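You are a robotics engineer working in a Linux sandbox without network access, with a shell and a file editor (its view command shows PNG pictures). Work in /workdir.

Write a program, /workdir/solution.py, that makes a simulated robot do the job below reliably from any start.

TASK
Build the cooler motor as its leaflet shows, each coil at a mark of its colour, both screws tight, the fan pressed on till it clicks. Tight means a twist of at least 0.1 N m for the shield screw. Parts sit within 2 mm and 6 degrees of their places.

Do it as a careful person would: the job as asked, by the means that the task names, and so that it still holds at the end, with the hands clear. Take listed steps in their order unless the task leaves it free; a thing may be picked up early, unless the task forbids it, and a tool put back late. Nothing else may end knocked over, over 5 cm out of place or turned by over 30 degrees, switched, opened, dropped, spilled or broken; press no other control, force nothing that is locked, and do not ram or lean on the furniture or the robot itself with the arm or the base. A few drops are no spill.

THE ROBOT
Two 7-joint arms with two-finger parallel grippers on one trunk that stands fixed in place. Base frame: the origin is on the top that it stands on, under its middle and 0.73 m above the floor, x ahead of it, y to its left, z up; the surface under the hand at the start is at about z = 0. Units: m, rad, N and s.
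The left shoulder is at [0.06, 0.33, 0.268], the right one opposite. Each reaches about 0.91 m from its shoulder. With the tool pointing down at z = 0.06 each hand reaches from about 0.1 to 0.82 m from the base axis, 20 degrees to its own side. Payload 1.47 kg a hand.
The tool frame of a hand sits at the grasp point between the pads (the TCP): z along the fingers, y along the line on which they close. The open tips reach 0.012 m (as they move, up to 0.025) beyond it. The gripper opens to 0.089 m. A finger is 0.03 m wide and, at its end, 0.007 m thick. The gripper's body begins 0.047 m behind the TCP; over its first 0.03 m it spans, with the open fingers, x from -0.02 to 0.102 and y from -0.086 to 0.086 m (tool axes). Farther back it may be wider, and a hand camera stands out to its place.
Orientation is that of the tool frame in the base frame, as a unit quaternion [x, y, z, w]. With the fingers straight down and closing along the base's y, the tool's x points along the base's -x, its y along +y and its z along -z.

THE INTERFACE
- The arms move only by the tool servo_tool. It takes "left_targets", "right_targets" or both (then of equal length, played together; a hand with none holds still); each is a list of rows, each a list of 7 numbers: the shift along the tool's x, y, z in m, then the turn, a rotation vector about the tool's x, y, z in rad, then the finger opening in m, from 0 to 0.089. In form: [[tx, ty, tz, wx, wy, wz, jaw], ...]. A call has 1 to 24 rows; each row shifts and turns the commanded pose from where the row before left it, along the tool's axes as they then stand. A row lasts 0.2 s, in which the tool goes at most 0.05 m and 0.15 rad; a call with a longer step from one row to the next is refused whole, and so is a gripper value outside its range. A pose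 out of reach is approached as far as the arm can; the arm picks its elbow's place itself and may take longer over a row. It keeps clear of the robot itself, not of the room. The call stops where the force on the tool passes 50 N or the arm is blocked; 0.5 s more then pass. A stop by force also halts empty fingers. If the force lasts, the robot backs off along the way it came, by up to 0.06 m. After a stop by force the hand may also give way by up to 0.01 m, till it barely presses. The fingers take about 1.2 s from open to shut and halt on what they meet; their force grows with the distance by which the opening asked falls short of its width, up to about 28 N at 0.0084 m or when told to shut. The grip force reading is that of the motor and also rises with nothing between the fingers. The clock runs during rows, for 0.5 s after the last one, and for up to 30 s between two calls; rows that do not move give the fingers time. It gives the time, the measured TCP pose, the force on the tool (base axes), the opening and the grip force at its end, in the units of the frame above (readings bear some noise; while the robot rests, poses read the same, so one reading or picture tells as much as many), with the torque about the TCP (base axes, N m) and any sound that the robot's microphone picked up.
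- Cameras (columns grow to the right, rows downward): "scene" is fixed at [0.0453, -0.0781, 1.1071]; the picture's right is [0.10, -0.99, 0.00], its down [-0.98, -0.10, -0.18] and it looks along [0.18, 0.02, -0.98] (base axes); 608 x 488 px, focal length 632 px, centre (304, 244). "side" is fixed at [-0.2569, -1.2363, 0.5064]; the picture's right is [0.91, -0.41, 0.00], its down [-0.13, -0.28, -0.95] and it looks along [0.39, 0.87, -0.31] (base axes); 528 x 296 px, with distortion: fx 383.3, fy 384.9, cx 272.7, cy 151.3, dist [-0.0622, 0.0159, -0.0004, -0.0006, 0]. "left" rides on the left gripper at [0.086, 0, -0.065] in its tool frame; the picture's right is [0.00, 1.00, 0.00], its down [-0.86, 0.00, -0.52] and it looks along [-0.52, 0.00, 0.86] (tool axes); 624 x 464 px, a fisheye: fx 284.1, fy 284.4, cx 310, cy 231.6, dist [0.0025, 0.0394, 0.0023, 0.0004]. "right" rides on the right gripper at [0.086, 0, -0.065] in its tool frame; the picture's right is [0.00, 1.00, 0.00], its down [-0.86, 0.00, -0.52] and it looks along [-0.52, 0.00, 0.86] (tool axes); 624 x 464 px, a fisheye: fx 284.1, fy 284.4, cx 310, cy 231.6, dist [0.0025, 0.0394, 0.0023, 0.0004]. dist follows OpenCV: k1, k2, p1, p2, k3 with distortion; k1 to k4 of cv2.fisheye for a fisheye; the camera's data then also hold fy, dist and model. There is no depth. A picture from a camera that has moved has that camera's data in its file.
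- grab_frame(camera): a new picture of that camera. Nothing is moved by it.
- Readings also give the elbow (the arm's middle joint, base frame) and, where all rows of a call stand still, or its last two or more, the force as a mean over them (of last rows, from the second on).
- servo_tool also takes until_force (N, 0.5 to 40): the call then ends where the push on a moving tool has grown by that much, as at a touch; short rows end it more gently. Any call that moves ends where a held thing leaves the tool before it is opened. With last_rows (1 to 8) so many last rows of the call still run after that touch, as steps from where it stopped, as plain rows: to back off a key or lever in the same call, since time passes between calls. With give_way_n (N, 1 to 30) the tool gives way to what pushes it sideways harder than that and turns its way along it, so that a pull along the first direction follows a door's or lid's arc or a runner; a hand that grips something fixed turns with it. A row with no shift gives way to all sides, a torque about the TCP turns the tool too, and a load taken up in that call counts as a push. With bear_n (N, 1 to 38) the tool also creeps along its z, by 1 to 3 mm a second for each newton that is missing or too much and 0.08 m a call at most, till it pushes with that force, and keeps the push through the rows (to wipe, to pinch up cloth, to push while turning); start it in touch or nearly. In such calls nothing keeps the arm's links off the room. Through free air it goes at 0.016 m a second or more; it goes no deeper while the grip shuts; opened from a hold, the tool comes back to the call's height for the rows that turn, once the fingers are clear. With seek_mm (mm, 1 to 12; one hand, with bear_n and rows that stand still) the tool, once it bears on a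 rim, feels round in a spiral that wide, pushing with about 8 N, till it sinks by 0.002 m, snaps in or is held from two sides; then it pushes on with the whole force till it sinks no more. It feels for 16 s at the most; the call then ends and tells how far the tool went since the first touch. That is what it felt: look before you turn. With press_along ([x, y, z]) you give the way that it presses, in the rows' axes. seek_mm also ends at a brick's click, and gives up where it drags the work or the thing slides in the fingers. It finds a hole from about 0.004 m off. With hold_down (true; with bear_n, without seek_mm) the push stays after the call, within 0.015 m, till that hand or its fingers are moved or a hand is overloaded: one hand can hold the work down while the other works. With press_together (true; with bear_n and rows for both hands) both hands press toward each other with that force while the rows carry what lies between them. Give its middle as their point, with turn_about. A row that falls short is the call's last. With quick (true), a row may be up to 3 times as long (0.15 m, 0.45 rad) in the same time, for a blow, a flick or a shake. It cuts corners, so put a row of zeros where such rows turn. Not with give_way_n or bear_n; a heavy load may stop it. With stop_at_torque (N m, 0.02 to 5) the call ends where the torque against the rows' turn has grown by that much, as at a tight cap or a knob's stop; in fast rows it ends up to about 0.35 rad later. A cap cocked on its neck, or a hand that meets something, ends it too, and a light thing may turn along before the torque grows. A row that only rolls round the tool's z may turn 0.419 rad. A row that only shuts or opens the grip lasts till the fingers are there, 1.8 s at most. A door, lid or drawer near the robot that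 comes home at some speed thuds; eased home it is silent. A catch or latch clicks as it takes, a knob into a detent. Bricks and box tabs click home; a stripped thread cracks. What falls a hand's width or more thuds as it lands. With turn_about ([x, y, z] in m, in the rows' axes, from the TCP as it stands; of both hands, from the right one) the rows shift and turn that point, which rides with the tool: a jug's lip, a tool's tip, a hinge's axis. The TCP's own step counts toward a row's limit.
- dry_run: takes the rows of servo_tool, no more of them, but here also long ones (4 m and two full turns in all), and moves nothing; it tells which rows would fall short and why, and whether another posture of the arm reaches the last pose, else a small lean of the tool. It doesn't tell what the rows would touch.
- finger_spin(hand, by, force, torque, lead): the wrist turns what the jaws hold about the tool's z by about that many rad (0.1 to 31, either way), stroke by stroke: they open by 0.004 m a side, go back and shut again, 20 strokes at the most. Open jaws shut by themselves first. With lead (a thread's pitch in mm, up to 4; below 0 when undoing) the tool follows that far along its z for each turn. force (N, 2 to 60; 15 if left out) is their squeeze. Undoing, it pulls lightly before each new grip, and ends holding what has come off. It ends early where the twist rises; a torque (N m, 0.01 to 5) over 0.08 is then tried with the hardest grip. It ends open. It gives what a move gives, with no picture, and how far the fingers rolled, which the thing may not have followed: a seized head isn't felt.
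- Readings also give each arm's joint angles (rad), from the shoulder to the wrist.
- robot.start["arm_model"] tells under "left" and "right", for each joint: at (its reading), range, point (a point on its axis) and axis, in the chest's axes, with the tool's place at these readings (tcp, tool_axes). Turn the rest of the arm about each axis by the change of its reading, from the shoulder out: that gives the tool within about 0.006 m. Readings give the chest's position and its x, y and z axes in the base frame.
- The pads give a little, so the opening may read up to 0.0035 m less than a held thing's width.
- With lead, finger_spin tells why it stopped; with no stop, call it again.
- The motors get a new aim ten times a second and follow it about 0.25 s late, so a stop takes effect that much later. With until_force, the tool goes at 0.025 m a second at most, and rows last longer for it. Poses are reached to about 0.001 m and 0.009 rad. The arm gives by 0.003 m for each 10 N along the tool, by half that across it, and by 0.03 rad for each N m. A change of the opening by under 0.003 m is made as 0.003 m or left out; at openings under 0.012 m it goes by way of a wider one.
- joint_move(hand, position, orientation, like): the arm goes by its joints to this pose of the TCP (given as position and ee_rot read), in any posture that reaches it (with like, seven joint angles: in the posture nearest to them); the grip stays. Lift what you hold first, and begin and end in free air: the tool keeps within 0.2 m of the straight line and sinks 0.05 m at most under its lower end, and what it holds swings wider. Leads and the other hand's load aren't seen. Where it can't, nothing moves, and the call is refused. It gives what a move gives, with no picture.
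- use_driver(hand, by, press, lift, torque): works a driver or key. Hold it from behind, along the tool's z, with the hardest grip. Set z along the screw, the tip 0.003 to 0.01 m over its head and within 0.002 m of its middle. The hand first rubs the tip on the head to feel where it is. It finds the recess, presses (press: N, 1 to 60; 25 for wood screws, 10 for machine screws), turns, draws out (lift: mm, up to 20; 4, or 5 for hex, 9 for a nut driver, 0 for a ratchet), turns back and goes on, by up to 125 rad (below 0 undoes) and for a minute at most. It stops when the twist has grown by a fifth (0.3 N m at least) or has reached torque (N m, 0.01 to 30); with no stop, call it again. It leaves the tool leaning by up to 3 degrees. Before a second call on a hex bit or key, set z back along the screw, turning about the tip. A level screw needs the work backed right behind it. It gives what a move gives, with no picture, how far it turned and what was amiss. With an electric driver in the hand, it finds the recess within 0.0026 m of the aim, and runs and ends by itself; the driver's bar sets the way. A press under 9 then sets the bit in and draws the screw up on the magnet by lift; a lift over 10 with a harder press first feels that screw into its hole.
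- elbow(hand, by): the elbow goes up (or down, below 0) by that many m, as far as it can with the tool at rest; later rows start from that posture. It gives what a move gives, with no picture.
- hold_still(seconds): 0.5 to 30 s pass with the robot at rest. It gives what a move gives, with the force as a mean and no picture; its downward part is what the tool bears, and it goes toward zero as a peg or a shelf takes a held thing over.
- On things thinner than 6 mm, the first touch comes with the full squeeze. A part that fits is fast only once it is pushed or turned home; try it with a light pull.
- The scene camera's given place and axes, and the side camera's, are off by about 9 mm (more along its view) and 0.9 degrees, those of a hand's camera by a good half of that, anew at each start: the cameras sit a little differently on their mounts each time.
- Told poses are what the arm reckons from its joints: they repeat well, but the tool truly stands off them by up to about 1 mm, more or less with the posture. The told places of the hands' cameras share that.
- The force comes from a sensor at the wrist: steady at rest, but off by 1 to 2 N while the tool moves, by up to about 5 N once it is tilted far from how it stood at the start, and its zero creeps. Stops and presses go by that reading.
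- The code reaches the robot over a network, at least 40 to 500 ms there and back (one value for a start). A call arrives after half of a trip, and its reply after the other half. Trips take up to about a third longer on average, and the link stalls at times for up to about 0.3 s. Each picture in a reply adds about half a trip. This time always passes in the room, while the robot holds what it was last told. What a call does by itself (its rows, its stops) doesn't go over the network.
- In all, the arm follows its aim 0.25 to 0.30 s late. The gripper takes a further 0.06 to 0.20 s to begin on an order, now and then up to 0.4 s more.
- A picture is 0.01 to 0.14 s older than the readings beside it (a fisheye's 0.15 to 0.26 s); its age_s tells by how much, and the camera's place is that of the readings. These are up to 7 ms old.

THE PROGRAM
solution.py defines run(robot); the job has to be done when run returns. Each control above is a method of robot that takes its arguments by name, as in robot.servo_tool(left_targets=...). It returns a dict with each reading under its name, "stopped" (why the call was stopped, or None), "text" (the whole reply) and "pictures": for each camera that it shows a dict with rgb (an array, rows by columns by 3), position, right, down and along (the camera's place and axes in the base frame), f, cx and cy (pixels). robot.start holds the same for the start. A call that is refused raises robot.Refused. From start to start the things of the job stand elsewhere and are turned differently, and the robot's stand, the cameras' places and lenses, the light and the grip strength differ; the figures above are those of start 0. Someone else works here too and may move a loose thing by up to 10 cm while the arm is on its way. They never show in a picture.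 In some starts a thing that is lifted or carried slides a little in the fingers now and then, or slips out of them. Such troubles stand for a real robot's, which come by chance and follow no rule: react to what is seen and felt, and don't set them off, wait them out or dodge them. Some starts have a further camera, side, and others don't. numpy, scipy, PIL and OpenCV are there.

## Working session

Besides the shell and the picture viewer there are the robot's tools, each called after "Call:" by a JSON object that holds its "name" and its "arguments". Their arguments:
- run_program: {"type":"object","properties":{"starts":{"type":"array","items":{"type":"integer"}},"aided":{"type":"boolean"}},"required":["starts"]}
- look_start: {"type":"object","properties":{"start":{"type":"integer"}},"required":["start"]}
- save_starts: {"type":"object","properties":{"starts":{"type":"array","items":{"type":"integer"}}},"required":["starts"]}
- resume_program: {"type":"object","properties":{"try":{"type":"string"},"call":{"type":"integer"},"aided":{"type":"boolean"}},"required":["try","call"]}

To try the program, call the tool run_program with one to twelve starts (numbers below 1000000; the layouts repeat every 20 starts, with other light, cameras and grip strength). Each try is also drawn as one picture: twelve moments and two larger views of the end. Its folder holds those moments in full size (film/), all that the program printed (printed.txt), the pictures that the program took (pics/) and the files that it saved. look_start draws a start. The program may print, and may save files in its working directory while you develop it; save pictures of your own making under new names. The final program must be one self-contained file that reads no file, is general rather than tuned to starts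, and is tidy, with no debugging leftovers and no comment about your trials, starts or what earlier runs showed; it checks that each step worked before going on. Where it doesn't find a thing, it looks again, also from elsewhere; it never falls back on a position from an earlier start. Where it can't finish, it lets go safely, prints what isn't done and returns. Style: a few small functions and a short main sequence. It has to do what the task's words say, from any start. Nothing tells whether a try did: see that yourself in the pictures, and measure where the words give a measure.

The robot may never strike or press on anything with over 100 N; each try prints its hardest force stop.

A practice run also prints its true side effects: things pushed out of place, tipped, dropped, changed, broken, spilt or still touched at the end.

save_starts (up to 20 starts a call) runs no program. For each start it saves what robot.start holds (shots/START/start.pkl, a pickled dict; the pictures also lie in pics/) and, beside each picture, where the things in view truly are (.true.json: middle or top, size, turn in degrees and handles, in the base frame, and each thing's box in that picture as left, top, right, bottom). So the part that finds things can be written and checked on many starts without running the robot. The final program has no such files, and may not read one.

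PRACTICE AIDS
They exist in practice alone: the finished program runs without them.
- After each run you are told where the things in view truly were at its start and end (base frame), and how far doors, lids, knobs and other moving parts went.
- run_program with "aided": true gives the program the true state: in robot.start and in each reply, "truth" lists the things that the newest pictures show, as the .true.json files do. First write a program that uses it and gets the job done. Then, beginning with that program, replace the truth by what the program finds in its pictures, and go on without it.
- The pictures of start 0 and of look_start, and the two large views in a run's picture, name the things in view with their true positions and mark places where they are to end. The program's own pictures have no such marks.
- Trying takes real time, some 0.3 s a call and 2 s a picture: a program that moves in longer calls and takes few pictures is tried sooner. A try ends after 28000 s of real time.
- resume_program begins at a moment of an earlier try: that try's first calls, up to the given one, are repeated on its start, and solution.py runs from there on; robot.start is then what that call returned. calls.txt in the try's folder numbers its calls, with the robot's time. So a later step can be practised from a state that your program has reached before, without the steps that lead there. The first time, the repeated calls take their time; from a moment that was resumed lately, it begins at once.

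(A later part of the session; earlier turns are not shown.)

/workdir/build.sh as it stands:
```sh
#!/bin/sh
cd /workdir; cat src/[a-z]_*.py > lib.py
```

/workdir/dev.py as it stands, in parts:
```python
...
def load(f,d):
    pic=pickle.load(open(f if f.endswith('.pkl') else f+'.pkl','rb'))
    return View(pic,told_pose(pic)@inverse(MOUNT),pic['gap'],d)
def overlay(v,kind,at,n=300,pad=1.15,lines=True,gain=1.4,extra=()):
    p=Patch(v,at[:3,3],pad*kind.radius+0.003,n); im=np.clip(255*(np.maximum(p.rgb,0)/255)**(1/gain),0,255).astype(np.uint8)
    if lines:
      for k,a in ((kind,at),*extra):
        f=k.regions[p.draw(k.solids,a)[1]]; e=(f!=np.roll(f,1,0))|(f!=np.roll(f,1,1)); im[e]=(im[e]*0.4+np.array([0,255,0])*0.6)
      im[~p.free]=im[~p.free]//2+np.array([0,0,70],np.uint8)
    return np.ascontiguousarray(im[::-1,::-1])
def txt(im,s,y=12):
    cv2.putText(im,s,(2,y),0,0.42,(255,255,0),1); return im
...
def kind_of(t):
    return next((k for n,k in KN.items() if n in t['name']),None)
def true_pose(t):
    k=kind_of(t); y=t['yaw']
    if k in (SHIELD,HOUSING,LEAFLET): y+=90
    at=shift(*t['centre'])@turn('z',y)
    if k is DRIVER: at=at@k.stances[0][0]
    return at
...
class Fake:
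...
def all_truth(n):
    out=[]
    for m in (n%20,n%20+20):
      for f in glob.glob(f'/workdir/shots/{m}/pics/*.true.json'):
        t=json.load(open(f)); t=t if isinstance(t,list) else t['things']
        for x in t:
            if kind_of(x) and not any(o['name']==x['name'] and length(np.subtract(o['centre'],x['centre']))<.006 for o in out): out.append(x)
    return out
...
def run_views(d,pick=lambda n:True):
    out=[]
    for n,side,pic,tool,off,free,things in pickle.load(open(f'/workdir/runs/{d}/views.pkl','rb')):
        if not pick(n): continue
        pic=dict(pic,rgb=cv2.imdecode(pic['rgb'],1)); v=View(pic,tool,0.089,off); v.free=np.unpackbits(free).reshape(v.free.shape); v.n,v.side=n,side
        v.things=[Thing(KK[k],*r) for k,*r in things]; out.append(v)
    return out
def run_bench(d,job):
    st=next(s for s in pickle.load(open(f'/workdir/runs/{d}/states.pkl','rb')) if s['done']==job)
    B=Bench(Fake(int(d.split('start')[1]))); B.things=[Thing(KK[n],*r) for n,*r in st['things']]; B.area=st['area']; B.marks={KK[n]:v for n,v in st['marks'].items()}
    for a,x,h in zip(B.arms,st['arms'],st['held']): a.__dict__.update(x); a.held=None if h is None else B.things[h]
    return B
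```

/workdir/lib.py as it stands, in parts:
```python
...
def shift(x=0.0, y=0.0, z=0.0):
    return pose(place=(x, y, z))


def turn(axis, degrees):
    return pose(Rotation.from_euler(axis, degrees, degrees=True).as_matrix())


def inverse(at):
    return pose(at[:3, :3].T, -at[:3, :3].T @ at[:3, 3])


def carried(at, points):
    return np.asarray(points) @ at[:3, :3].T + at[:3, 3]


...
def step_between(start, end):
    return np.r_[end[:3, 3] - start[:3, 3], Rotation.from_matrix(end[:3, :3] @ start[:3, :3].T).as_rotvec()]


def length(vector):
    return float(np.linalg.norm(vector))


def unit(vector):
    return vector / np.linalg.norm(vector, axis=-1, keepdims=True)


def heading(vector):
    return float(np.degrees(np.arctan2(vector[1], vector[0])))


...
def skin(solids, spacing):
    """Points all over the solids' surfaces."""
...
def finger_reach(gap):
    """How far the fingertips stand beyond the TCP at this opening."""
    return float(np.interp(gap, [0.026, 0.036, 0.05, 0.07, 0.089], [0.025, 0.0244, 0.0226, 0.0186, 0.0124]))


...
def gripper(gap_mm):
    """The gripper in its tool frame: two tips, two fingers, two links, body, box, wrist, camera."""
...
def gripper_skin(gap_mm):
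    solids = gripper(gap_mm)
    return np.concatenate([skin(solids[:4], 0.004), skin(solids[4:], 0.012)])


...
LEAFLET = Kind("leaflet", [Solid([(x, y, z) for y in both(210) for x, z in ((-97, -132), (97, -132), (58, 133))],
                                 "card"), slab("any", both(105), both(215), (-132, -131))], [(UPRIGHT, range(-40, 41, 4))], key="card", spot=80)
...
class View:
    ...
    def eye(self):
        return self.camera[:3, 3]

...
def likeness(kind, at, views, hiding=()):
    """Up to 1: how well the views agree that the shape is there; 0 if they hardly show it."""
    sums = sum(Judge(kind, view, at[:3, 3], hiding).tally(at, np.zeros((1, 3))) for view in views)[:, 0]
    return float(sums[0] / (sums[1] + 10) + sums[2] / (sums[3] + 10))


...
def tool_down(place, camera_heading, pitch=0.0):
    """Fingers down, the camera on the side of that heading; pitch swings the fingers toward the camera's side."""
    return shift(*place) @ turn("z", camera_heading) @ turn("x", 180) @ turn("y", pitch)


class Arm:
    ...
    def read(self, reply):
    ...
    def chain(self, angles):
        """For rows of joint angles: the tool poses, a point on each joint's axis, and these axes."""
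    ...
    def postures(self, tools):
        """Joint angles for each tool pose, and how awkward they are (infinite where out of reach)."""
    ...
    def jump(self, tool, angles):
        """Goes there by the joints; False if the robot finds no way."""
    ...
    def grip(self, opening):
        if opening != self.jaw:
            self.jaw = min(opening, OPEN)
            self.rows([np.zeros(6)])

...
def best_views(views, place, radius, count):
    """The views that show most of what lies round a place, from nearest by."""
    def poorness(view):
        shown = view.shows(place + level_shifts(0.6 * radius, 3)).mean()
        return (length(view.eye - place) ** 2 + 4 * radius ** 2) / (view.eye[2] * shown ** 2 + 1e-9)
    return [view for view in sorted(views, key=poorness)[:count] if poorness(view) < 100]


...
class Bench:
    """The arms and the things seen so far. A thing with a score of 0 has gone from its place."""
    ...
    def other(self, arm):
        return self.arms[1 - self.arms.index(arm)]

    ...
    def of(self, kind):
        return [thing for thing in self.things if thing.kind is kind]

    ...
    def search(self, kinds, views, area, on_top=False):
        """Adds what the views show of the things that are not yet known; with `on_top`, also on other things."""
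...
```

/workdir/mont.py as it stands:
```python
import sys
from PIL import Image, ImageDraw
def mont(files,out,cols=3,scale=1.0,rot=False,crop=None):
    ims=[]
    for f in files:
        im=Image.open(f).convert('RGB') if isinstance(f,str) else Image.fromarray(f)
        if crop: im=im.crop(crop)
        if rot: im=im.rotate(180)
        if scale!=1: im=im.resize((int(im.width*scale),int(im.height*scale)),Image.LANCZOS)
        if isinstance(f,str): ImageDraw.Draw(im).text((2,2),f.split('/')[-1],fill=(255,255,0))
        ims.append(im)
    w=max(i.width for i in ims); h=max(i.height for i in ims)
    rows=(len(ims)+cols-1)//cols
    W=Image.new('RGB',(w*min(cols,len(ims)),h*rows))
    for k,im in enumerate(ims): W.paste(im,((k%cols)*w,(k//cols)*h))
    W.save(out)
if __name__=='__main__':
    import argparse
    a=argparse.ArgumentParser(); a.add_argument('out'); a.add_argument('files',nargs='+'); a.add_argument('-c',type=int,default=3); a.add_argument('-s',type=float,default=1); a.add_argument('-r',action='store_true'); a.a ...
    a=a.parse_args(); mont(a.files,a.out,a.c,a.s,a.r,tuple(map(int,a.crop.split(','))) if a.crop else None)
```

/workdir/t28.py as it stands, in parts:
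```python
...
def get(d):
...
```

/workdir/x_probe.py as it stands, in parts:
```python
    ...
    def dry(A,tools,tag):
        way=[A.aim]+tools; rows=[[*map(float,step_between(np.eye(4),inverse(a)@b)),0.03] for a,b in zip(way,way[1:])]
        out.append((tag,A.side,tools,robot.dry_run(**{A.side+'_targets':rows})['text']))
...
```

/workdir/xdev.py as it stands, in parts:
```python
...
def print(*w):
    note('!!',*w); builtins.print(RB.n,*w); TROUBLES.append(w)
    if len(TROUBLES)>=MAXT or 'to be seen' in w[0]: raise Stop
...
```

Call:
{"name": "run_program", "arguments": {"starts": [0], "aided": true}}

```text
start 0: the program ran to its end; ended at 104 s after 197 calls; force stops 0; side effects: none; picture: runs/024_start0/film.png
truly, at the start (base frame, m): blued spring washer middle [0.24, -0.272, 0.015], turned -90.0 degrees; sealed motor bearing middle [0.24, -0.327, 0.018], turned -90.0 degrees; red pole coil middle [0.259, 0.05, 0.02], turned -99.0 degrees; yellow pole coil middle [0.316, 0.023, 0.02], turned -43.0 degrees; red pole coil middle [0.092, 0.008, 0.02], turned -97.0 degrees; yellow pole coil middle [0.289, 0.103, 0.02], turned -35.0 degrees; red pole coil middle [0.155, 0.179, 0.02], turned -37.0 degrees; yellow pole coil middle [0.307, 0.202, 0.02], turned -12.0 degrees; red pole coil middle [0.163, 0.232, 0.02], turned 83.0 degrees; yellow pole coil middle [0.224, 0.175, 0.02], turned -178.0 degrees; cage rotor middle [0.527, -0.387, 0.042], turned -80.0 degrees; brass rotor spacer middle [0.171, -0.457, 0.005], turned -79.0 degrees; sealed motor bearing middle [0.24, -0.383, 0.018], turned -90.0 degrees; upper motor shield middle [0.435, 0.075, 0.013], turned -10.0 degrees; black water slinger middle [0.483, -0.156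, 0.003], turned -38.0 degrees; shield screw middle [0.334, -0.278, 0.004], turned 94.0 degrees
truly, at the end (base frame, m): blued spring washer middle [0.24, -0.272, 0.015], turned -90.0 degrees; sealed motor bearing middle [0.24, -0.327, 0.018], turned -90.0 degrees; red pole coil middle [0.259, 0.05, 0.02], turned -99.0 degrees; yellow pole coil middle [0.316, 0.023, 0.02], turned -43.0 degrees; red pole coil middle [0.092, 0.008, 0.02], turned -97.0 degrees; yellow pole coil middle [0.289, 0.103, 0.02], turned -35.0 degrees; red pole coil middle [0.155, 0.179, 0.02], turned -37.0 degrees; yellow pole coil middle [0.307, 0.202, 0.02], turned -12.0 degrees; red pole coil middle [0.163, 0.232, 0.02], turned 83.0 degrees; yellow pole coil middle [0.224, 0.175, 0.02], turned -178.0 degrees; cage rotor middle [0.527, -0.387, 0.042], turned -80.0 degrees; brass rotor spacer middle [0.171, -0.457, 0.005], turned -79.0 degrees; sealed motor bearing middle [0.24, -0.383, 0.018], turned -90.0 degrees; upper motor shield middle [0.435, 0.075, 0.013], turned -10.0 degrees; black water slinger middle [0.483, -0.156, 0.003], turned -38.0 degrees; shield screw middle [0.334, -0.278, 0.004], turned 94.0 degrees
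```

```bash
cd /workdir; cat > t31.py <<'E'
from dev import *
import re
B=Bench(Fake(0)); D=[]
for tag,side,tools,tx in pickle.load(open('runs/024_start0/dry.pkl','rb')):
    A=B.arms[side=='right']; m=re.search(r'\(row (\d): (.*?); short by ([\d.]+) m',tx)
    if not m: print(tag,side,'ok',tools[-1][:3,3].round(2)); continue
    if m[1]!='2': print(tag,side,'row1',m[2][:30],tools[0][:3,3].round(2)); continue
    t=shift(*unit((tools[0]-tools[1])[:3,3])*float(m[3]))@tools[1]; q,c=A.postures([t]); at,piv,ax=A.chain(q)
    D.append((tag,side,t,q[0],piv[0],m[2]))
    O=B.other(A); w=piv[0][4]; f=piv[0][6]
    if side=='right' and t[2,3]<.1: print(tag,m[2][-10:],'h',round(heading(t[:3,0])),'p',round(np.degrees(np.arcsin(t[2,0]))),t[:3,3].round(3),'r',round(length((t[:3,3]-O.base)[:2]),3),'wrist',w.round(3),round(length((w-O.base)[:2]),3),'fl',round(length((f-O.base)[:2]),3))
pickle.dump(D,open('dry_pts.pkl','wb'))
E
python t31.py
```

```text
arm  other arm h 0 p 0 [0.137 0.165 0.06 ] r 0.182 wrist [0.125 0.09  0.307] 0.249 fl 0.182
arm  other arm h 0 p 0 [0.191 0.22  0.06 ] r 0.171 wrist [0.173 0.146 0.307] 0.216 fl 0.171
arm  other arm h 0 p 0 [0.222 0.302 0.06 ] r 0.165 wrist [0.204 0.228 0.307] 0.176 fl 0.165
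mast bot's body h 0 p 0 [ 0.06 -0.08  0.06] r 0.41 wrist [ 0.06  -0.156  0.307] 0.486 fl 0.41
mast bot's body h 0 p 0 [0.064 0.    0.06 ] r 0.33 wrist [ 0.063 -0.076  0.307] 0.406 fl 0.33
mast bot's body h 0 p 0 [0.06 0.08 0.06] r 0.25 wrist [0.06  0.004 0.307] 0.326 fl 0.25
mast right ok [-0.02  0.13  0.06]
mast right ok [-0.02  0.13  0.16]
arm  other arm h 60 p 0 [0.137 0.165 0.06 ] r 0.182 wrist [0.125 0.09  0.307] 0.249 fl 0.182
arm  other arm h 60 p 0 [0.195 0.217 0.06 ] r 0.176 wrist [0.177 0.143 0.307] 0.22 fl 0.176
arm  other arm h 60 p 0 [0.222 0.302 0.06 ] r 0.165 wrist [0.204 0.228 0.307] 0.176 fl 0.165
mast bot's body h 60 p 0 [ 0.071 -0.08   0.06 ] r 0.41 wrist [ 0.068 -0.156  0.307] 0.486 fl 0.41
mast bot's body h 60 p 0 [0.104 0.    0.06 ] r 0.333 wrist [ 0.094 -0.075  0.307] 0.407 fl 0.333
mast bot's body h 60 p 0 [0.011 0.08  0.06 ] r 0.255 wrist [0.02  0.005 0.307] 0.328 fl 0.255
mast right ok [-0.02  0.13  0.06]
mast right ok [-0.02 -0.08  0.16]
mast right ok [-0.02  0.08  0.16]
arm  other arm h 120 p 0 [0.137 0.165 0.06 ] r 0.182 wrist [0.125 0.09  0.307] 0.249 fl 0.182
arm  other arm h 120 p 0 [0.193 0.219 0.06 ] r 0.173 wrist [0.175 0.145 0.307] 0.218 fl 0.173
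arm  other arm h 120 p 0 [0.222 0.302 0.06 ] r 0.165 wrist [0.204 0.228 0.307] 0.176 fl 0.165
mast bot's body h 120 p 0 [ 0.073 -0.08   0.06 ] r 0.41 wrist [ 0.069 -0.156  0.307] 0.486 fl 0.41
mast bot's body h 120 p 0 [0.104 0.    0.06 ] r 0.333 wrist [ 0.094 -0.075  0.307] 0.407 fl 0.333
mast bot's body h 120 p 0 [0.071 0.08  0.06 ] r 0.25 wrist [0.069 0.004 0.307] 0.326 fl 0.25
mast right ok [-0.02  0.13  0.06]
mast right ok [-0.02  0.08  0.16]
arm  other arm h 180 p 0 [0.137 0.165 0.06 ] r 0.182 wrist [0.125 0.09  0.307] 0.249 fl 0.182
arm  other arm h 180 p 0 [0.191 0.22  0.06 ] r 0.171 wrist [0.173 0.146 0.307] 0.216 fl 0.171
arm bot's body h 180 p 0 [0.237 0.299 0.06 ] r 0.18 wrist [0.217 0.226 0.307] 0.188 fl 0.18
mast bot's body h 180 p 0 [ 0.06 -0.08  0.06] r 0.41 wrist [ 0.06  -0.156  0.307] 0.486 fl 0.41
mast bot's body h 180 p 0 [0.117 0.    0.06 ] r 0.335 wrist [ 0.104 -0.075  0.307] 0.408 fl 0.335
mast bot's body h 180 p 0 [0.06 0.08 0.06] r 0.25 wrist [0.06  0.004 0.307] 0.326 fl 0.25
mast right ok [-0.02  0.13  0.06]
mast right ok [-0.02  0.13  0.16]
arm bot's body h 60 p 25 [0.111 0.221 0.06 ] r 0.121 wrist [0.107 0.072 0.271] 0.262 fl 0.166
arm  other arm h 60 p 25 [0.166 0.241 0.06 ] r 0.138 wrist [0.147 0.086 0.265] 0.26 fl 0.161
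arm  other arm h 60 p 25 [0.236 0.299 0.06 ] r 0.179 wrist [0.192 0.138 0.257] 0.233 fl 0.168
mast bot's body h 60 p 25 [ 0.057 -0.08   0.06 ] r 0.41 wrist [ 0.051 -0.198  0.354] 0.528 fl 0.421
mast bot's body h 60 p 25 [0.116 0.    0.06 ] r 0.335 wrist [ 0.133 -0.121  0.287] 0.457 fl 0.386
mast  shoulder) h 60 p 25 [0.073 0.08  0.06 ] r 0.251 wrist [ 0.089 -0.044  0.286] 0.375 fl 0.306
mast bot's body h 60 p 25 [0.056 0.13  0.06 ] r 0.2 wrist [0.069 0.001 0.283] 0.33 fl 0.258
mast right ok [-0.02 -0.08  0.16]
arm bot's body h 120 p 25 [0.112 0.218 0.06 ] r 0.124 wrist [0.105 0.08  0.278] 0.254 fl 0.187
arm bot's body h 120 p 25 [0.16  0.247 0.06 ] r 0.13 wrist [0.153 0.108 0.278] 0.24 fl 0.191
arm bot's body h 120 p 25 [0.191 0.307 0.06 ] r 0.133 wrist [0.19  0.164 0.275] 0.211 fl 0.18
mast bot's body h 120 p 25 [ 0.117 -0.08   0.06 ] r 0.414 wrist [ 0.104 -0.184  0.307] 0.516 fl 0.453
mast bot's body h 120 p 25 [0.096 0.    0.06 ] r 0.332 wrist [ 0.076 -0.114  0.291] 0.445 fl 0.391
mast bot's body h 120 p 25 [0.077 0.08  0.06 ] r 0.251 wrist [ 0.06  -0.041  0.287] 0.372 fl 0.309
mast bot's body h 120 p 25 [0.003 0.13  0.06 ] r 0.208 wrist [-0.005 -0.007  0.279] 0.343 fl 0.256
mast right ok [-0.02 -0.08  0.16]
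mast right ok [-0.02  0.13  0.16]
arm bot's body h 180 p 25 [0.115 0.211 0.06 ] r 0.131 wrist [0.181 0.148 0.302] 0.219 fl 0.168
arm bot's body h 180 p 25 [0.157 0.249 0.06 ] r 0.127 wrist [0.224 0.185 0.301] 0.219 fl 0.18
arm right row1 the arm is stretched [0.36 0.28 0.06]
mast bot's body h 180 p 25 [ 0.05 -0.08  0.06] r 0.41 wrist [ 0.107 -0.135  0.306] 0.467 fl 0.414
mast bot's body h 180 p 25 [0.064 0.    0.06 ] r 0.33 wrist [ 0.121 -0.055  0.306] 0.39 fl 0.337
mast bot's body h 180 p 25 [0.05 0.08 0.06] r 0.25 wrist [0.112 0.02  0.304] 0.314 fl 0.256
mast right ok [-0.02  0.13  0.06]
arm right row1 the arm is stretched [0.36 0.28 0.16]
mast right ok [-0.02 -0.08  0.16]
mast right ok [-0.02  0.08  0.16]
mast right ok [-0.02  0.13  0.16]
arm bot's body h 0 p -25 [0.115 0.211 0.06 ] r 0.131 wrist [0.181 0.148 0.302] 0.219 fl 0.168
arm bot's body h 0 p -25 [0.157 0.249 0.06 ] r 0.127 wrist [0.224 0.185 0.301] 0.219 fl 0.18
arm right row1 the arm is stretched [0.36 0.28 0.06]
mast bot's body h 0 p -25 [ 0.05 -0.08  0.06] r 0.41 wrist [ 0.107 -0.135  0.306] 0.467 fl 0.414
mast bot's body h 0 p -25 [0.033 0.    0.06 ] r 0.331 wrist [ 0.093 -0.058  0.305] 0.389 fl 0.332
mast bot's body h 0 p -25 [0.05 0.08 0.06] r 0.25 wrist [0.112 0.02  0.304] 0.314 fl 0.256
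mast right ok [-0.02  0.13  0.06]
arm right row1 the arm is stretched [0.36 0.28 0.16]
mast right ok [-0.02 -0.08  0.16]
mast right ok [-0.02  0.08  0.16]
mast right ok [-0.02  0.13  0.16]
arm bot's body h -45 p -25 [0.105 0.234 0.06 ] r 0.106 wrist [0.124 0.107 0.284] 0.232 fl 0.167
arm  other arm h -45 p -25 [0.13  0.271 0.06 ] r 0.092 wrist [0.152 0.142 0.283] 0.209 fl 0.155
arm bot's body h -45 p -25 [0.178 0.309 0.06 ] r 0.12 wrist [0.201 0.179 0.282] 0.207 fl 0.176
mast bot's body h -45 p -25 [ 0.071 -0.08   0.06 ] r 0.41 wrist [ 0.085 -0.18   0.31 ] 0.511 fl 0.436
mast bot's body h -45 p -25 [0.083 0.    0.06 ] r 0.331 wrist [ 0.09  -0.108  0.295] 0.439 fl 0.381
mast bot's body h -45 p -25 [0.07 0.08 0.06] r 0.25 wrist [ 0.079 -0.033  0.292] 0.364 fl 0.3
mast right ok [-0.02  0.13  0.06]
mast right ok [-0.02 -0.08  0.16]
mast right ok [-0.02  0.13  0.16]
arm bot's body h 120 p 45 [0.099 0.247 0.06 ] r 0.092 wrist [0.118 0.095 0.268] 0.242 fl 0.198
arm bot's body h 120 p 45 [0.134 0.268 0.06 ] r 0.096 wrist [0.151 0.112 0.265] 0.236 fl 0.199
arm bot's body h 120 p 45 [0.191 0.307 0.06 ] r 0.133 wrist [0.207 0.143 0.259] 0.238 fl 0.217
mast bot's body h 120 p 45 [ 0.119 -0.08   0.06 ] r 0.414 wrist [ 0.154 -0.205  0.29 ] 0.544 fl 0.502
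mast bot's body h 120 p 45 [0.096 0.    0.06 ] r 0.332 wrist [ 0.126 -0.132  0.28 ] 0.466 fl 0.431
mast bot's body h 120 p 45 [0.081 0.08  0.06 ] r 0.251 wrist [ 0.11  -0.053  0.28 ] 0.386 fl 0.35
mast bot's body h 120 p 45 [-0.009  0.13   0.06 ] r 0.212 wrist [ 0.022 -0.     0.281] 0.333 fl 0.292
mast right ok [-0.02  0.13  0.16]
mast left ok [-0.02 -0.13  0.06]
mast left ok [-0.02 -0.13  0.16]
mast left ok [-0.02 -0.13  0.06]
mast left ok [-0.02 -0.08  0.16]
arm left row1 the arm is stretched [ 0.36 -0.28  0.06]
mast left ok [-0.02 -0.13  0.06]
arm left row1 the arm is stretched [ 0.36 -0.28  0.16]
mast left ok [-0.02  0.08  0.16]
mast left ok [-0.02 -0.08  0.16]
mast left ok [-0.02 -0.13  0.16]
```

```bash
cd /workdir; cat > t32.py <<'E'
from dev import *
D=pickle.load(open('dry_pts.pkl','rb')); B=Bench(Fake(0))
for tag,side,t,q,piv,why in D:
    O=B.arms[side!='right']
    if tag=='arm' and side=='right' and (t[2,3]>.1 or t[2,2]>-.99):
        P=carried(t,[(0,0,-s) for s in (0,.05,.1,.15,.2)])-O.base; cam=carried(t,(0.086,0,-0.08))-O.base
        print(why[-6:],'h',round(heading(t[:3,0])),'p',round(np.degrees(np.arcsin(t[2,0]))),(t[:3,3]-O.base).round(3),np.hypot(P[:,0],P[:,1]).round(3),'cam',round(length(cam[:2]),3),round(cam[2],2))
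near=[]
for n in range(20):
    for t in all_truth(n):
        c=np.array(t['centre']); 
        for nm,b,lim in (('L',(.06,.33),.15),('R',(.06,-.33),.17),('O',(0,0),.105)):
            r=length(c[:2]-b)
            if r<lim: near.append((nm,round(r,3),n,kind_of(t).name,(c[:2]-b).round(3).tolist()))
for x in sorted(near): print(*x)
E
python t32.py
```

```text
er arm h 0 p 0 [ 0.086 -0.185  0.16 ] [0.204 0.204 0.204 0.204 0.204] cam 0.253 0.24
er arm h 0 p 0 [ 0.145 -0.121  0.16 ] [0.189 0.189 0.189 0.189 0.189] cam 0.261 0.24
er arm h 0 p 0 [ 0.149 -0.026  0.16 ] [0.151 0.151 0.151 0.151 0.151] cam 0.236 0.24
er arm h 60 p 0 [ 0.08  -0.172  0.16 ] [0.19 0.19 0.19 0.19 0.19] cam 0.157 0.24
er arm h 60 p 0 [ 0.16  -0.134  0.16 ] [0.209 0.209 0.209 0.209 0.209] cam 0.212 0.24
er arm h 60 p 0 [ 0.143 -0.025  0.16 ] [0.145 0.145 0.145 0.145 0.145] cam 0.192 0.24
er arm h 120 p 0 [ 0.102 -0.219  0.16 ] [0.242 0.242 0.242 0.242 0.242] cam 0.157 0.24
er arm h 120 p 0 [ 0.158 -0.132  0.16 ] [0.206 0.206 0.206 0.206 0.206] cam 0.129 0.24
er arm h 120 p 0 [ 0.168 -0.03   0.16 ] [0.171 0.171 0.171 0.171 0.171] cam 0.133 0.24
er arm h 180 p 0 [ 0.086 -0.185  0.16 ] [0.204 0.204 0.204 0.204 0.204] cam 0.185 0.24
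er arm h 180 p 0 [ 0.16  -0.134  0.16 ] [0.209 0.209 0.209 0.209 0.209] cam 0.153 0.24
er arm h 180 p 0 [ 0.201 -0.035  0.16 ] [0.204 0.204 0.204 0.204 0.204] cam 0.12 0.24
s body h 60 p 25 [ 0.051 -0.11   0.06 ] [0.121 0.134 0.149 0.166 0.183] cam 0.102 0.17
er arm h 60 p 25 [ 0.106 -0.089  0.06 ] [0.138 0.143 0.151 0.162 0.174] cam 0.137 0.17
er arm h 60 p 25 [ 0.176 -0.031  0.06 ] [0.179 0.173 0.169 0.168 0.17 ] cam 0.198 0.17
er arm h 60 p 25 [ 0.074 -0.159  0.16 ] [0.175 0.188 0.202 0.218 0.234] cam 0.154 0.27
er arm h 60 p 25 [ 0.151 -0.127  0.16 ] [0.197 0.202 0.209 0.217 0.227] cam 0.194 0.27
er arm h 60 p 25 [ 0.175 -0.031  0.16 ] [0.178 0.172 0.168 0.167 0.169] cam 0.197 0.27
s body h 120 p 25 [ 0.052 -0.112  0.06 ] [0.124 0.145 0.166 0.187 0.208] cam 0.08 0.17
s body h 120 p 25 [ 0.1   -0.084  0.06 ] [0.13  0.15  0.17  0.191 0.211] cam 0.09 0.17
s body h 120 p 25 [ 0.131 -0.023  0.06 ] [0.133 0.147 0.163 0.18  0.198] cam 0.11 0.17
er arm h 120 p 25 [ 0.086 -0.185  0.16 ] [0.204 0.225 0.246 0.267 0.288] cam 0.16 0.27
er arm h 120 p 25 [ 0.142 -0.12   0.16 ] [0.186 0.206 0.226 0.247 0.267] cam 0.145 0.27
er arm h 120 p 25 [ 0.145 -0.026  0.16 ] [0.147 0.161 0.177 0.194 0.211] cam 0.123 0.27
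s body h 180 p 25 [ 0.055 -0.119  0.06 ] [0.131 0.141 0.154 0.168 0.183] cam 0.119 0.17
s body h 180 p 25 [ 0.097 -0.082  0.06 ] [0.127 0.144 0.162 0.18  0.199] cam 0.097 0.17
er arm h 180 p 25 [ 0.071 -0.153  0.16 ] [0.169 0.179 0.191 0.204 0.219] cam 0.156 0.27
er arm h 180 p 25 [ 0.147 -0.123  0.16 ] [0.192 0.209 0.226 0.244 0.262] cam 0.161 0.27
s body h 0 p -25 [ 0.055 -0.119  0.06 ] [0.131 0.141 0.154 0.168 0.183] cam 0.205 0.1
s body h 0 p -25 [ 0.097 -0.082  0.06 ] [0.127 0.144 0.162 0.18  0.199] cam 0.224 0.1
er arm h 0 p -25 [ 0.069 -0.149  0.16 ] [0.164 0.174 0.186 0.199 0.214] cam 0.234 0.2
er arm h 0 p -25 [ 0.116 -0.098  0.16 ] [0.152 0.169 0.186 0.205 0.223] cam 0.248 0.2
s body h -45 p -25 [ 0.045 -0.096  0.06 ] [0.106 0.126 0.146 0.167 0.188] cam 0.214 0.1
er arm h -45 p -25 [ 0.07  -0.059  0.06 ] [0.092 0.113 0.134 0.155 0.176] cam 0.204 0.1
s body h -45 p -25 [ 0.118 -0.021  0.06 ] [0.12  0.138 0.157 0.176 0.195] cam 0.221 0.1
er arm h -45 p -25 [ 0.067 -0.143  0.16 ] [0.158 0.178 0.198 0.219 0.239] cam 0.266 0.2
er arm h -45 p -25 [ 0.116 -0.098  0.16 ] [0.152 0.173 0.194 0.215 0.236] cam 0.264 0.2
er arm h -45 p -25 [ 0.119 -0.021  0.16 ] [0.121 0.139 0.157 0.177 0.196] cam 0.222 0.2
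s body h 120 p 45 [ 0.039 -0.083  0.06 ] [0.092 0.127 0.163 0.198 0.233] cam 0.088 0.18
s body h 120 p 45 [ 0.074 -0.062  0.06 ] [0.096 0.13  0.164 0.199 0.234] cam 0.092 0.18
s body h 120 p 45 [ 0.131 -0.023  0.06 ] [0.133 0.158 0.186 0.217 0.249] cam 0.13 0.18
er arm h 120 p 45 [ 0.069 -0.149  0.16 ] [0.164 0.199 0.235 0.27  0.305] cam 0.16 0.28
er arm h 120 p 45 [ 0.12  -0.101  0.16 ] [0.157 0.191 0.225 0.259 0.294] cam 0.153 0.28
er arm h 120 p 45 [ 0.118 -0.021  0.16 ] [0.12  0.145 0.174 0.205 0.237] cam 0.117 0.28
L 0.094 8 yellow coil [0.086, -0.039]
L 0.098 9 red coil [0.093, 0.031]
L 0.107 8 red coil [0.052, -0.094]
L 0.11 11 red coil [0.077, -0.079]
L 0.117 7 red coil [0.082, -0.083]
L 0.12 7 red coil [0.12, -0.002]
L 0.121 15 red coil [0.078, -0.093]
L 0.123 16 red coil [0.123, -0.003]
L 0.124 3 red coil [0.077, -0.097]
L 0.124 8 red coil [-0.059, -0.109]
L 0.126 16 yellow coil [0.103, -0.072]
L 0.131 10 red coil [0.043, -0.124]
L 0.132 17 red coil [0.129, 0.028]
L 0.137 19 yellow coil [0.137, -0.003]
L 0.141 12 red coil [0.136, -0.038]
L 0.142 0 red coil [0.103, -0.098]
L 0.142 19 red coil [0.109, -0.091]
L 0.148 2 red coil [0.144, 0.034]
L 0.148 14 yellow coil [0.142, -0.043]
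L 0.149 9 red coil [0.079, -0.126]
O 0.092 0 red coil [0.092, 0.008]
O 0.096 2 red coil [0.095, 0.012]
O 0.101 3 spacer [0.095, -0.035]
O 0.101 8 rotor [0.08, 0.062]
R 0.084 18 spacer [0.051, 0.067]
R 0.086 5 slinger [0.044, 0.074]
R 0.092 12 slinger [0.079, -0.047]
R 0.094 1 slinger [0.034, -0.088]
R 0.097 6 spacer [0.058, -0.078]
R 0.135 6 rotor [0.112, 0.076]
R 0.135 11 spacer [0.125, 0.05]
R 0.138 8 bearing [0.13, 0.047]
R 0.138 9 rotor [-0.003, 0.138]
R 0.138 14 bearing [0.13, 0.047]
R 0.162 3 bearing [0.13, 0.097]
R 0.162 9 bearing [0.13, 0.097]
R 0.165 10 slinger [0.084, 0.142]
R 0.166 8 bearing [0.13, 0.103]
R 0.166 14 bearing [0.13, 0.103]
R 0.169 0 spacer [0.111, -0.127]
```

```bash
cd /workdir; cat > x_probe.py <<'E'

import time,pickle
def run(robot):
    B=Bench(robot); L,R=B.arms; out=[]
    def go(A,tool):
        q,c=A.postures([tool]); return np.isfinite(c[0]) and A.jump(tool,q[0])
    def dry(A,tools,tag):
        way=[A.aim]+tools; rows=[[*map(float,step_between(np.eye(4),inverse(a)@b)),0.033] for a,b in zip(way,way[1:])]
        out.append((tag,A.side,tools,robot.dry_run(**{A.side+'_targets':rows})['text']))
    def tool(base,a,r,dl,lean,z=0.001):
        t=tool_down((0,0,0),a+dl+(180 if lean>0 else 0),lean); tip=carried(t,(-0.015*np.sign(lean),0,0.025))
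        return shift(*(base+r*np.array([np.cos(np.radians(a)),np.sin(np.radians(a)),0])+(0,0,z)-tip))@t
    for A,O,s,own in ((R,L,1,True),(L,R,-1,True),(R,L,-1,False)):
        go(O,tool_down((0.32,np.sign(O.base[1])*0.52,0.42),np.sign(O.base[1])*30)); base=(A if own else O).base
        for a in ((55,-30,-70) if A is R and own else (25,50) if own else (30,55,75)):
            for lean in (-12,-24,-35,46,58):
                for dl in ((-45,-20,0,20,45) if own else (-30,0,30)):
                    if A is L and dl not in (0,20): continue
                    if not go(A,tool(base,s*a,0.24,s*dl,lean,0.12)): continue
                    dry(A,[tool(base,s*a,0.22,s*dl,lean),tool(base,s*a,0.05,s*dl,lean)],(own,s*a,s*dl,lean,0))
                    dry(A,[tool(base,s*a,0.22,s*dl,lean,.12),tool(base,s*a,0.05,s*dl,lean,.12)],(own,s*a,s*dl,lean,.12))
    pickle.dump(out,open('dry.pkl','wb'))
E
./build.sh; cat lib.py x_probe.py > solution.py
```

```text
(no output)
```

Call:
{"name": "run_program", "arguments": {"starts": [0], "aided": true}}

```text
start 0: the program ran to its end; ended at 380 s after 345 calls; force stops 0; side effects: none; picture: runs/025_start0/film.png
truly, at the start (base frame, m): blued spring washer middle [0.24, -0.272, 0.015], turned -90.0 degrees; sealed motor bearing middle [0.24, -0.327, 0.018], turned -90.0 degrees; red pole coil middle [0.259, 0.05, 0.02], turned -99.0 degrees; yellow pole coil middle [0.316, 0.023, 0.02], turned -43.0 degrees; red pole coil middle [0.092, 0.008, 0.02], turned -97.0 degrees; yellow pole coil middle [0.289, 0.103, 0.02], turned -35.0 degrees; red pole coil middle [0.155, 0.179, 0.02], turned -37.0 degrees; yellow pole coil middle [0.307, 0.202, 0.02], turned -12.0 degrees; red pole coil middle [0.163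, 0.232, 0.02], turned 83.0 degrees; yellow pole coil middle [0.224, 0.175, 0.02], turned -178.0 degrees; cage rotor middle [0.527, -0.387, 0.042], turned -80.0 degrees; brass rotor spacer middle [0.171, -0.457, 0.005], turned -79.0 degrees; sealed motor bearing middle [0.24, -0.383, 0.018], turned -90.0 degrees; upper motor shield middle [0.435, 0.075, 0.013], turned -10.0 degrees; black water slinger middle [0.483, -0.156, 0.003], turned -38.0 degrees; shield screw middle [0.334, -0.278, 0.004], turned 94.0 degrees
truly, at the end (base frame, m): blued spring washer middle [0.24, -0.272, 0.015], turned -90.0 degrees; sealed motor bearing middle [0.24, -0.327, 0.018], turned -90.0 degrees; red pole coil middle [0.259, 0.05, 0.02], turned -99.0 degrees; yellow pole coil middle [0.316, 0.023, 0.02], turned -43.0 degrees; red pole coil middle [0.092, 0.008, 0.02], turned -97.0 degrees; yellow pole coil middle [0.289, 0.103, 0.02], turned -35.0 degrees; red pole coil middle [0.155, 0.179, 0.02], turned -37.0 degrees; yellow pole coil middle [0.307, 0.202, 0.02], turned -12.0 degrees; red pole coil middle [0.163, 0.232, 0.02], turned 83.0 degrees; yellow pole coil middle [0.224, 0.175, 0.02], turned -178.0 degrees; cage rotor middle [0.527, -0.387, 0.042], turned -80.0 degrees; brass rotor spacer middle [0.171, -0.457, 0.005], turned -79.0 degrees; sealed motor bearing middle [0.24, -0.383, 0.018], turned -90.0 degrees; upper motor shield middle [0.435, 0.075, 0.013], turned -10.0 degrees; black water slinger middle [0.483, -0.156, 0.003], turned -38.0 degrees; shield screw middle [0.334, -0.278, 0.004], turned 94.0 degrees
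```

```bash
cd /workdir; cat > t33.py <<'E'
from dev import *
import re,collections
B=Bench(Fake(0)); D=[]; T=collections.defaultdict(list)
for tag,side,tools,tx in pickle.load(open('runs/025_start0/dry.pkl','rb')):
    A=B.arms[side=='right']; m=re.search(r'\(row (\d): (.*?); short by ([\d.]+) m',tx); own,a,dl,lean,z=tag
    why='ok' if not m else 'B' if 'body' in m[2] else 'O' if 'other' in m[2] else 'S' if 'itself' in m[2] else 'J'+re.sub(r'\D','',m[2][:12]) if 'joint' in m[2] else m[2][-12:]
    r='  50' if not m else ' -- ' if m[1]!='2' else f'{50+1e3*float(m[3]):4.0f}'
    T[side[0],own,a,lean].append(('|%d:'%dl if not z else '/')+r.strip()+why)
    if m and m[1]=='2':
        t=shift(*unit((tools[0]-tools[1])[:3,3])*float(m[3]))@tools[1]; q,c=A.postures([t]); D.append((tag,side,t,q[0],c[0],why))
for k,v in T.items(): print(*k,''.join(v))
pickle.dump(D,open('dry_pts2.pkl','wb'))
E
python t33.py
```

```text
r True 55 -12 |-45:146J4/120B|-20:135J4/112B|0:135J4/114B|20:135J4/114B|45:156B/114B
r True 55 -24 |-45:126B/118B|-20:106B/98B|0:103J4/87B|20:89B/91B|45:119J4/110B
r True 55 -35 |-45:123B/112B|-20:102B/93B|0:85B/73B|20:82B/86B|45:110B/106B
r True 55 46 |-45:119B/108B|45:106B/100B
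r True 55 58 |-45:114B/102B|45:99B/95B
r True -30 -12 |-45:146J4/126B|-20:135J4/112B|0:135J4/114B|20:135J4/115B|45:156B/127B
r True -30 -24 |-45:124J4/122B|-20:107B/98B|0:100J4/89B|20:110B/102B|45:130B/123B
r True -30 -35 |-45:119B/116B|-20:94B/93B|0:86B/74B|20:104B/95B|45:126B/119B
r True -30 46 |-45:115B/111B|45:123B/112B
r True -30 58 |-45:108B/103B|45:118B/106B
r True -70 -12 |-45:146J4/119B|-20:135J4/112B|0:135J4/114B|20:135J4/115B|45:146J4/124B
r True -70 -24 |-45:120J4/114B|-20:92B/90B|0:103J4/89B|20:103B/100B|45:123J4/120B
r True -70 -35 |-45:106B/108B|-20:85B/82B|0:82B/75B|20:99B/95B|45:119B/116B
r True -70 46 |-45:100B/102B|45:116B/111B
r True -70 58 |-45:96B/94B|45:111B/104B
l True -25 -12 |0:135J4/114B|-20:135J4/115B
l True -25 -24 |0:103J4/89B|-20:100B/91B
l True -25 -35 |0:86B/75B|-20:95B/85B
l True -50 -12 |0:135J4/114B|-20:135J4/115B
l True -50 -24 |0:103J4/89B|-20:91B/90B
l True -50 -35 |0:85B/74B|-20:85B/85B
r False -30 -12 |30:124O/167O|0:135O/170O|-30:138O/159O
r False -30 -24 |30:119B/139O|0:95O/144O|-30:110B/143O
r False -30 -35 |30:114B/111O|0:86B/120O|-30:104B/130O
r False -30 46 |30:110B/132O|0:83B/138O|-30:99B/136O
r False -30 58 |30:104B/96O|0:77B/107O|-30:92B/119O
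r False -55 -12 |30:142O/184O|0:138O/183O|-30:140O/184O
r False -55 -24 |30:115B/163O|0:89O/158O|-30:100B/163O
r False -55 -35 |30:111B/139O|0:85B/134O|-30:95B/139O
r False -55 46 |30:107B/156O|0:81B/152O|-30:90B/156O
r False -55 58 |30:102B/127O|0:75B/122O|-30:82B/127O
r False -75 -12 |30:138O/174O|0:131O/178O|-30:131O/178O
r False -75 -24 |30:111B/152O|0:85B/150O|-30:103B/146O
r False -75 -35 |30:107B/135O|0:81B/126O|-30:99B/118O
r False -75 46 |30:103B/151O|0:77B/147O|-30:122B/146O
r False -75 58 |30:98B/126O|0:71B/116O|-30:183B/111O
```

```bash
cd /workdir; cat > t34.py <<'E'
from dev import *
B=Bench(Fake(0)); P=[]
for tag,side,t,q,c,why in pickle.load(open('dry_pts2.pkl','rb')):
    A=B.arms[side=='right']; base=(A if tag[0] else B.other(A)).base
    if why in 'BO' : P.append((why,tag[0],shift(*-base)@t,np.sign(base[1])))
for tag,side,t,q,piv,why in pickle.load(open('dry_pts.pkl','rb')):
    if tag=='arm': base=B.arms[side!='right'].base; P.append(('B' if 'body' in why else 'O',False,shift(*-base)@t,np.sign(base[1])))
Bs=[p for p in P if p[0]=='B']; print(len(Bs))
def rmin(pts,t,zmax=.3):
    w=carried(t,pts); w=w[w[:,2]<zmax]; return np.hypot(w[:,0],w[:,1]).min()
for g in (33,89):
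  for nm,pts in (('all',gripper_skin(g)),('nocam',skin(gripper(g)[:-1],.008))):
    v=np.array([rmin(pts,p[2]) for p in Bs]); print(g,nm,v.mean().round(4),v.std().round(4),v.min().round(3),v.max().round(3))
def f(x,mode):
    out=[]
    for _,own,t,s in Bs:
        w=carried(t,[(x[0],k*x[1],x[2]) for k in np.linspace(-1,1,9 if mode%2 else 2)])
        d=np.abs(w[:,:2]-(x[5],0))
        out.append((np.linalg.norm(np.maximum(d-(x[4],x[6]),0),axis=1) if mode>1 else np.hypot(*d.T)).min()-x[3])
    return np.array(out)
for mode in range(4):
    r=least_squares(f,[0,.05,-.05,.08,.02,0,.02],args=(mode,),loss='soft_l1',f_scale=.002); e=f(r.x,mode); print(mode,r.x,np.median(abs(e)).round(4),e.std().round(4),np.sort(e)[[0,1,2,-3,-2,-1]])
pickle.dump(P,open('dry_all.pkl','wb'))
E
python t34.py
```

```text
162
33 all 0.0704 0.0132 0.043 0.158
33 nocam 0.0732 0.0144 0.051 0.16
89 all 0.0713 0.011 0.043 0.159
89 nocam 0.0743 0.0117 0.057 0.158
0 [ 0.0033  0.0439 -0.0077  0.0907  0.0308  0.0141  0.02  ] 0.0025 0.0112 [-0.0115 -0.0108 -0.0099  0.0295  0.0696  0.0926]
1 [ 0.0053  0.0447 -0.0162  0.0947  0.0034  0.013   0.02  ] 0.0041 0.0113 [-0.0161 -0.0155 -0.0134  0.0299  0.0643  0.0945]
2 [ 0.0033  0.0438 -0.0077  0.0857  0.199  -0.1804  0.0031] 0.0023 0.0112 [-0.0118 -0.0104 -0.0104  0.0303  0.0699  0.094 ]
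3 [ 0.0049  0.0445 -0.0152  0.0985  0.2575 -0.2458 -0.0053] 0.0038 0.0113 [-0.0171 -0.017  -0.0131  0.03    0.0624  0.0948]
```

```bash
cd /workdir
python - <<'E'
s=open('x_probe.py').read()
s=s[:s.index("    for A,O,s,own")]+'''    A=R; go(L,tool_down((0.32,0.52,0.42),30)); R.grip(0.033); base=R.base
    for a in (55,-30,-70):
        for lean in (-24,-35):
            for dl in (-40,-20,-8,0,8,20,40):
                if not go(A,tool(base,a,0.24,dl,lean,0.12)): continue
                dry(A,[tool(base,a,0.22,dl,lean),tool(base,a,0.05,dl,lean)],(True,a,dl,lean,0))
                if dl in (0,20): print(a,lean,dl,[r for r in (.16,.13,.11,.09) if go(A,tool(base,a,r,dl,lean,0.12))],go(A,tool(base,a,0.24,dl,lean,0.12)))
    pickle.dump(out,open('dry.pkl','wb'))
'''
open('x_probe.py','w').write(s)
E
./build.sh; cat lib.py x_probe.py > solution.py; sed -i 's/025_start0/026_start0/; s/dry_pts2/dry_pts3/' t33.py
```

```text
(no output)
```

Call:
{"name": "run_program", "arguments": {"starts": [0], "aided": true}}

```text
start 0: the program ran to its end; ended at 159 s after 146 calls; force stops 0; side effects: none; picture: runs/026_start0/film.png
truly, at the start (base frame, m): blued spring washer middle [0.24, -0.272, 0.015], turned -90.0 degrees; sealed motor bearing middle [0.24, -0.327, 0.018], turned -90.0 degrees; red pole coil middle [0.259, 0.05, 0.02], turned -99.0 degrees; yellow pole coil middle [0.316, 0.023, 0.02], turned -43.0 degrees; red pole coil middle [0.092, 0.008, 0.02], turned -97.0 degrees; yellow pole coil middle [0.289, 0.103, 0.02], turned -35.0 degrees; red pole coil middle [0.155, 0.179, 0.02], turned -37.0 degrees; yellow pole coil middle [0.307, 0.202, 0.02], turned -12.0 degrees; red pole coil middle [0.163, 0.232, 0.02], turned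 83.0 degrees; yellow pole coil middle [0.224, 0.175, 0.02], turned -178.0 degrees; cage rotor middle [0.527, -0.387, 0.042], turned -80.0 degrees; brass rotor spacer middle [0.171, -0.457, 0.005], turned -79.0 degrees; sealed motor bearing middle [0.24, -0.383, 0.018], turned -90.0 degrees; upper motor shield middle [0.435, 0.075, 0.013], turned -10.0 degrees; black water slinger middle [0.483, -0.156, 0.003], turned -38.0 degrees; shield screw middle [0.334, -0.278, 0.004], turned 94.0 degrees
truly, at the end (base frame, m): blued spring washer middle [0.24, -0.272, 0.015], turned -90.0 degrees; sealed motor bearing middle [0.24, -0.327, 0.018], turned -90.0 degrees; red pole coil middle [0.259, 0.05, 0.02], turned -99.0 degrees; yellow pole coil middle [0.316, 0.023, 0.02], turned -43.0 degrees; red pole coil middle [0.092, 0.008, 0.02], turned -97.0 degrees; yellow pole coil middle [0.289, 0.103, 0.02], turned -35.0 degrees; red pole coil middle [0.155, 0.179, 0.02], turned -37.0 degrees; yellow pole coil middle [0.307, 0.202, 0.02], turned -12.0 degrees; red pole coil middle [0.163, 0.232, 0.02], turned 83.0 degrees; yellow pole coil middle [0.224, 0.175, 0.02], turned -178.0 degrees; cage rotor middle [0.527, -0.387, 0.042], turned -80.0 degrees; brass rotor spacer middle [0.171, -0.457, 0.005], turned -79.0 degrees; sealed motor bearing middle [0.24, -0.383, 0.018], turned -90.0 degrees; upper motor shield middle [0.435, 0.075, 0.013], turned -10.0 degrees; black water slinger middle [0.483, -0.156, 0.003], turned -38.0 degrees; shield screw middle [0.334, -0.278, 0.004], turned 94.0 degrees
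55 -24 0 [0.16, 0.13, 0.11] True
55 -24 20 [0.16, 0.13, 0.11] True
55 -35 0 [0.16, 0.13, 0.11, 0.09] True
55 -35 20 [0.16, 0.13, 0.11] True
-30 -24 0 [0.16, 0.13, 0.11] True
-30 -24 20 [0.16, 0.13, 0.11] True
-30 -35 0 [0.16, 0.13, 0.11] True
-30 -35 20 [0.16, 0.13, 0.11] True
-70 -24 0 [0.16, 0.13, 0.11] True
-70 -24 20 [0.16, 0.13, 0.11] True
-70 -35 0 [0.16, 0.13, 0.11] True
-70 -35 20 [0.16, 0.13, 0.11] True
```

```bash
cd /workdir; python t33.py
```

```text
r True 55 -24 |-40:114B|-20:106B|-8:103J4|0:103J4|8:100J4|20:98B|40:103B
r True 55 -35 |-40:103B|-20:98B|-8:94B|0:91B|8:89B|20:91B|40:99B
r True -30 -24 |-40:114B|-20:107B|-8:103J4|0:102J4|8:103J4|20:107B|40:112B
r True -30 -35 |-40:106B|-20:99B|-8:95B|0:96B|8:99B|20:103B|40:108B
r True -70 -24 |-40:114B|-20:92B|-8:103J4|0:103J4|8:99B|20:107J4|40:103B
r True -70 -35 |-40:95B|-20:89B|-8:86B|0:89B|8:91B|20:95B|40:100B
```

```bash
cd /workdir; cat > t34.py <<'E'
from dev import *
B=Bench(Fake(0)); P=[]
for f,g in (('dry_pts2.pkl',.089),('dry_pts3.pkl',.033)):
  for tag,side,t,q,c,why in pickle.load(open(f,'rb')):
    A=B.arms[side=='right']
    if why=='B' and tag[0] and tag[4]==0 and tag[3]<-15: P.append((shift(*-A.base)@t,g,np.sign(A.base[1]),tag))
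print(len(P))
def f(x,mode):
    out=[]
    for t,g,s,_ in P:
        w=carried(t,[(x[0],k*(g/2+x[1]),x[2]+(finger_reach(g)-.025)*x[6]) for k in (-1,1)])[:,:2]-(x[4],x[5]*s*(mode==1))
        out.append((np.hypot(*w.T) if mode<2 else np.linalg.norm(np.maximum(np.abs(w+(x[4],0))-(x[4],x[5]),0),axis=1)).min()-x[3])
    return np.array(out)
for mode in range(3):
    r=least_squares(f,[0,.005,-.01,.08,.01,0.01,.5],args=(mode,),loss='soft_l1',f_scale=.002); e=f(r.x,mode); print(mode,r.x,np.median(abs(e)).round(4),e.std().round(4),np.sort(e)[[0,1,2,-3,-2,-1]])
    print([(p[3][1:4],p[1],round(v*1e3)) for p,v in zip(P,e) if abs(v)>.005])
E
python t34.py
```

```text
62
0 [-0.004   0.0029  0.0032  0.08    0.0159  0.0061  0.0608] 0.0006 0.0023 [-0.0019 -0.0018 -0.0017  0.0053  0.006   0.0129]
[((-30, -20, -24), 0.089, 5), ((55, -40, -24), 0.033, 6), ((-70, -40, -24), 0.033, 13)]
1 [-0.0038  0.0025  0.0015  0.081   0.0158  0.0008  0.0481] 0.0005 0.0021 [-0.0028 -0.0023 -0.002   0.0043  0.0066  0.0121]
[((55, -40, -24), 0.033, 7), ((-70, -40, -24), 0.033, 12)]
2 [-0.0028  0.0025  0.0026  0.0779  0.019   0.0023  0.1244] 0.0007 0.0022 [-0.0017 -0.0016 -0.0016  0.0056  0.0057  0.0138]
[((-30, -20, -24), 0.089, 6), ((55, -40, -24), 0.033, 6), ((-70, -40, -24), 0.033, 14)]
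```

```bash
cd /workdir; cat > t35.py <<'E'
from t28 import *
ims=[]
for d in sys.argv[1:]:
    B=run_bench(d,1); n1=next(s['n'] for s in pickle.load(open(f'runs/{d}/states.pkl','rb')) if s['done']==1)
    vs=run_views(d,lambda n:31<n<=n1); L=B.of(LEAFLET)[0]; t=next(t for t in all_truth(int(d.split('start')[1])) if 'leaflet' in t['name']); at=true_pose(t)
    if at[0,0]<0: at=at@turn('z',180)
    print(t['centre'],t['yaw'],t.get('size'),L.place)
    for v in best_views(vs,L.place,LEAFLET.radius,3): ims.append(txt(overlay(v,LEAFLET,at,440,1.0),f'{v.n} {likeness(LEAFLET,at,[v]):.2f} est {likeness(LEAFLET,L.at,[v]):.2f} d{length(v.eye-at[:3,3]):.2f}'))
mont(ims,'v/a.jpg',3)
E
python t35.py 022_start0 022_start2 022_start3
```

```text
Traceback (most recent call last):
  File "/workdir/t35.py", line 5, in <module>
    vs=run_views(d,lambda n:31<n<=n1); L=B.of(LEAFLET)[0]; t=next(t for t in all_truth(int(d.split('start')[1])) if 'leaflet' in t['name']); at=true_pose(t)
                                                             ~~~~^^^^^^^^^^^^^^^^^^^^^^^^^^^^^^^^^^^^^^^^^^^^^^^^^^^^^^^^^^^^^^^^^^^^^^^^^^
StopIteration
```

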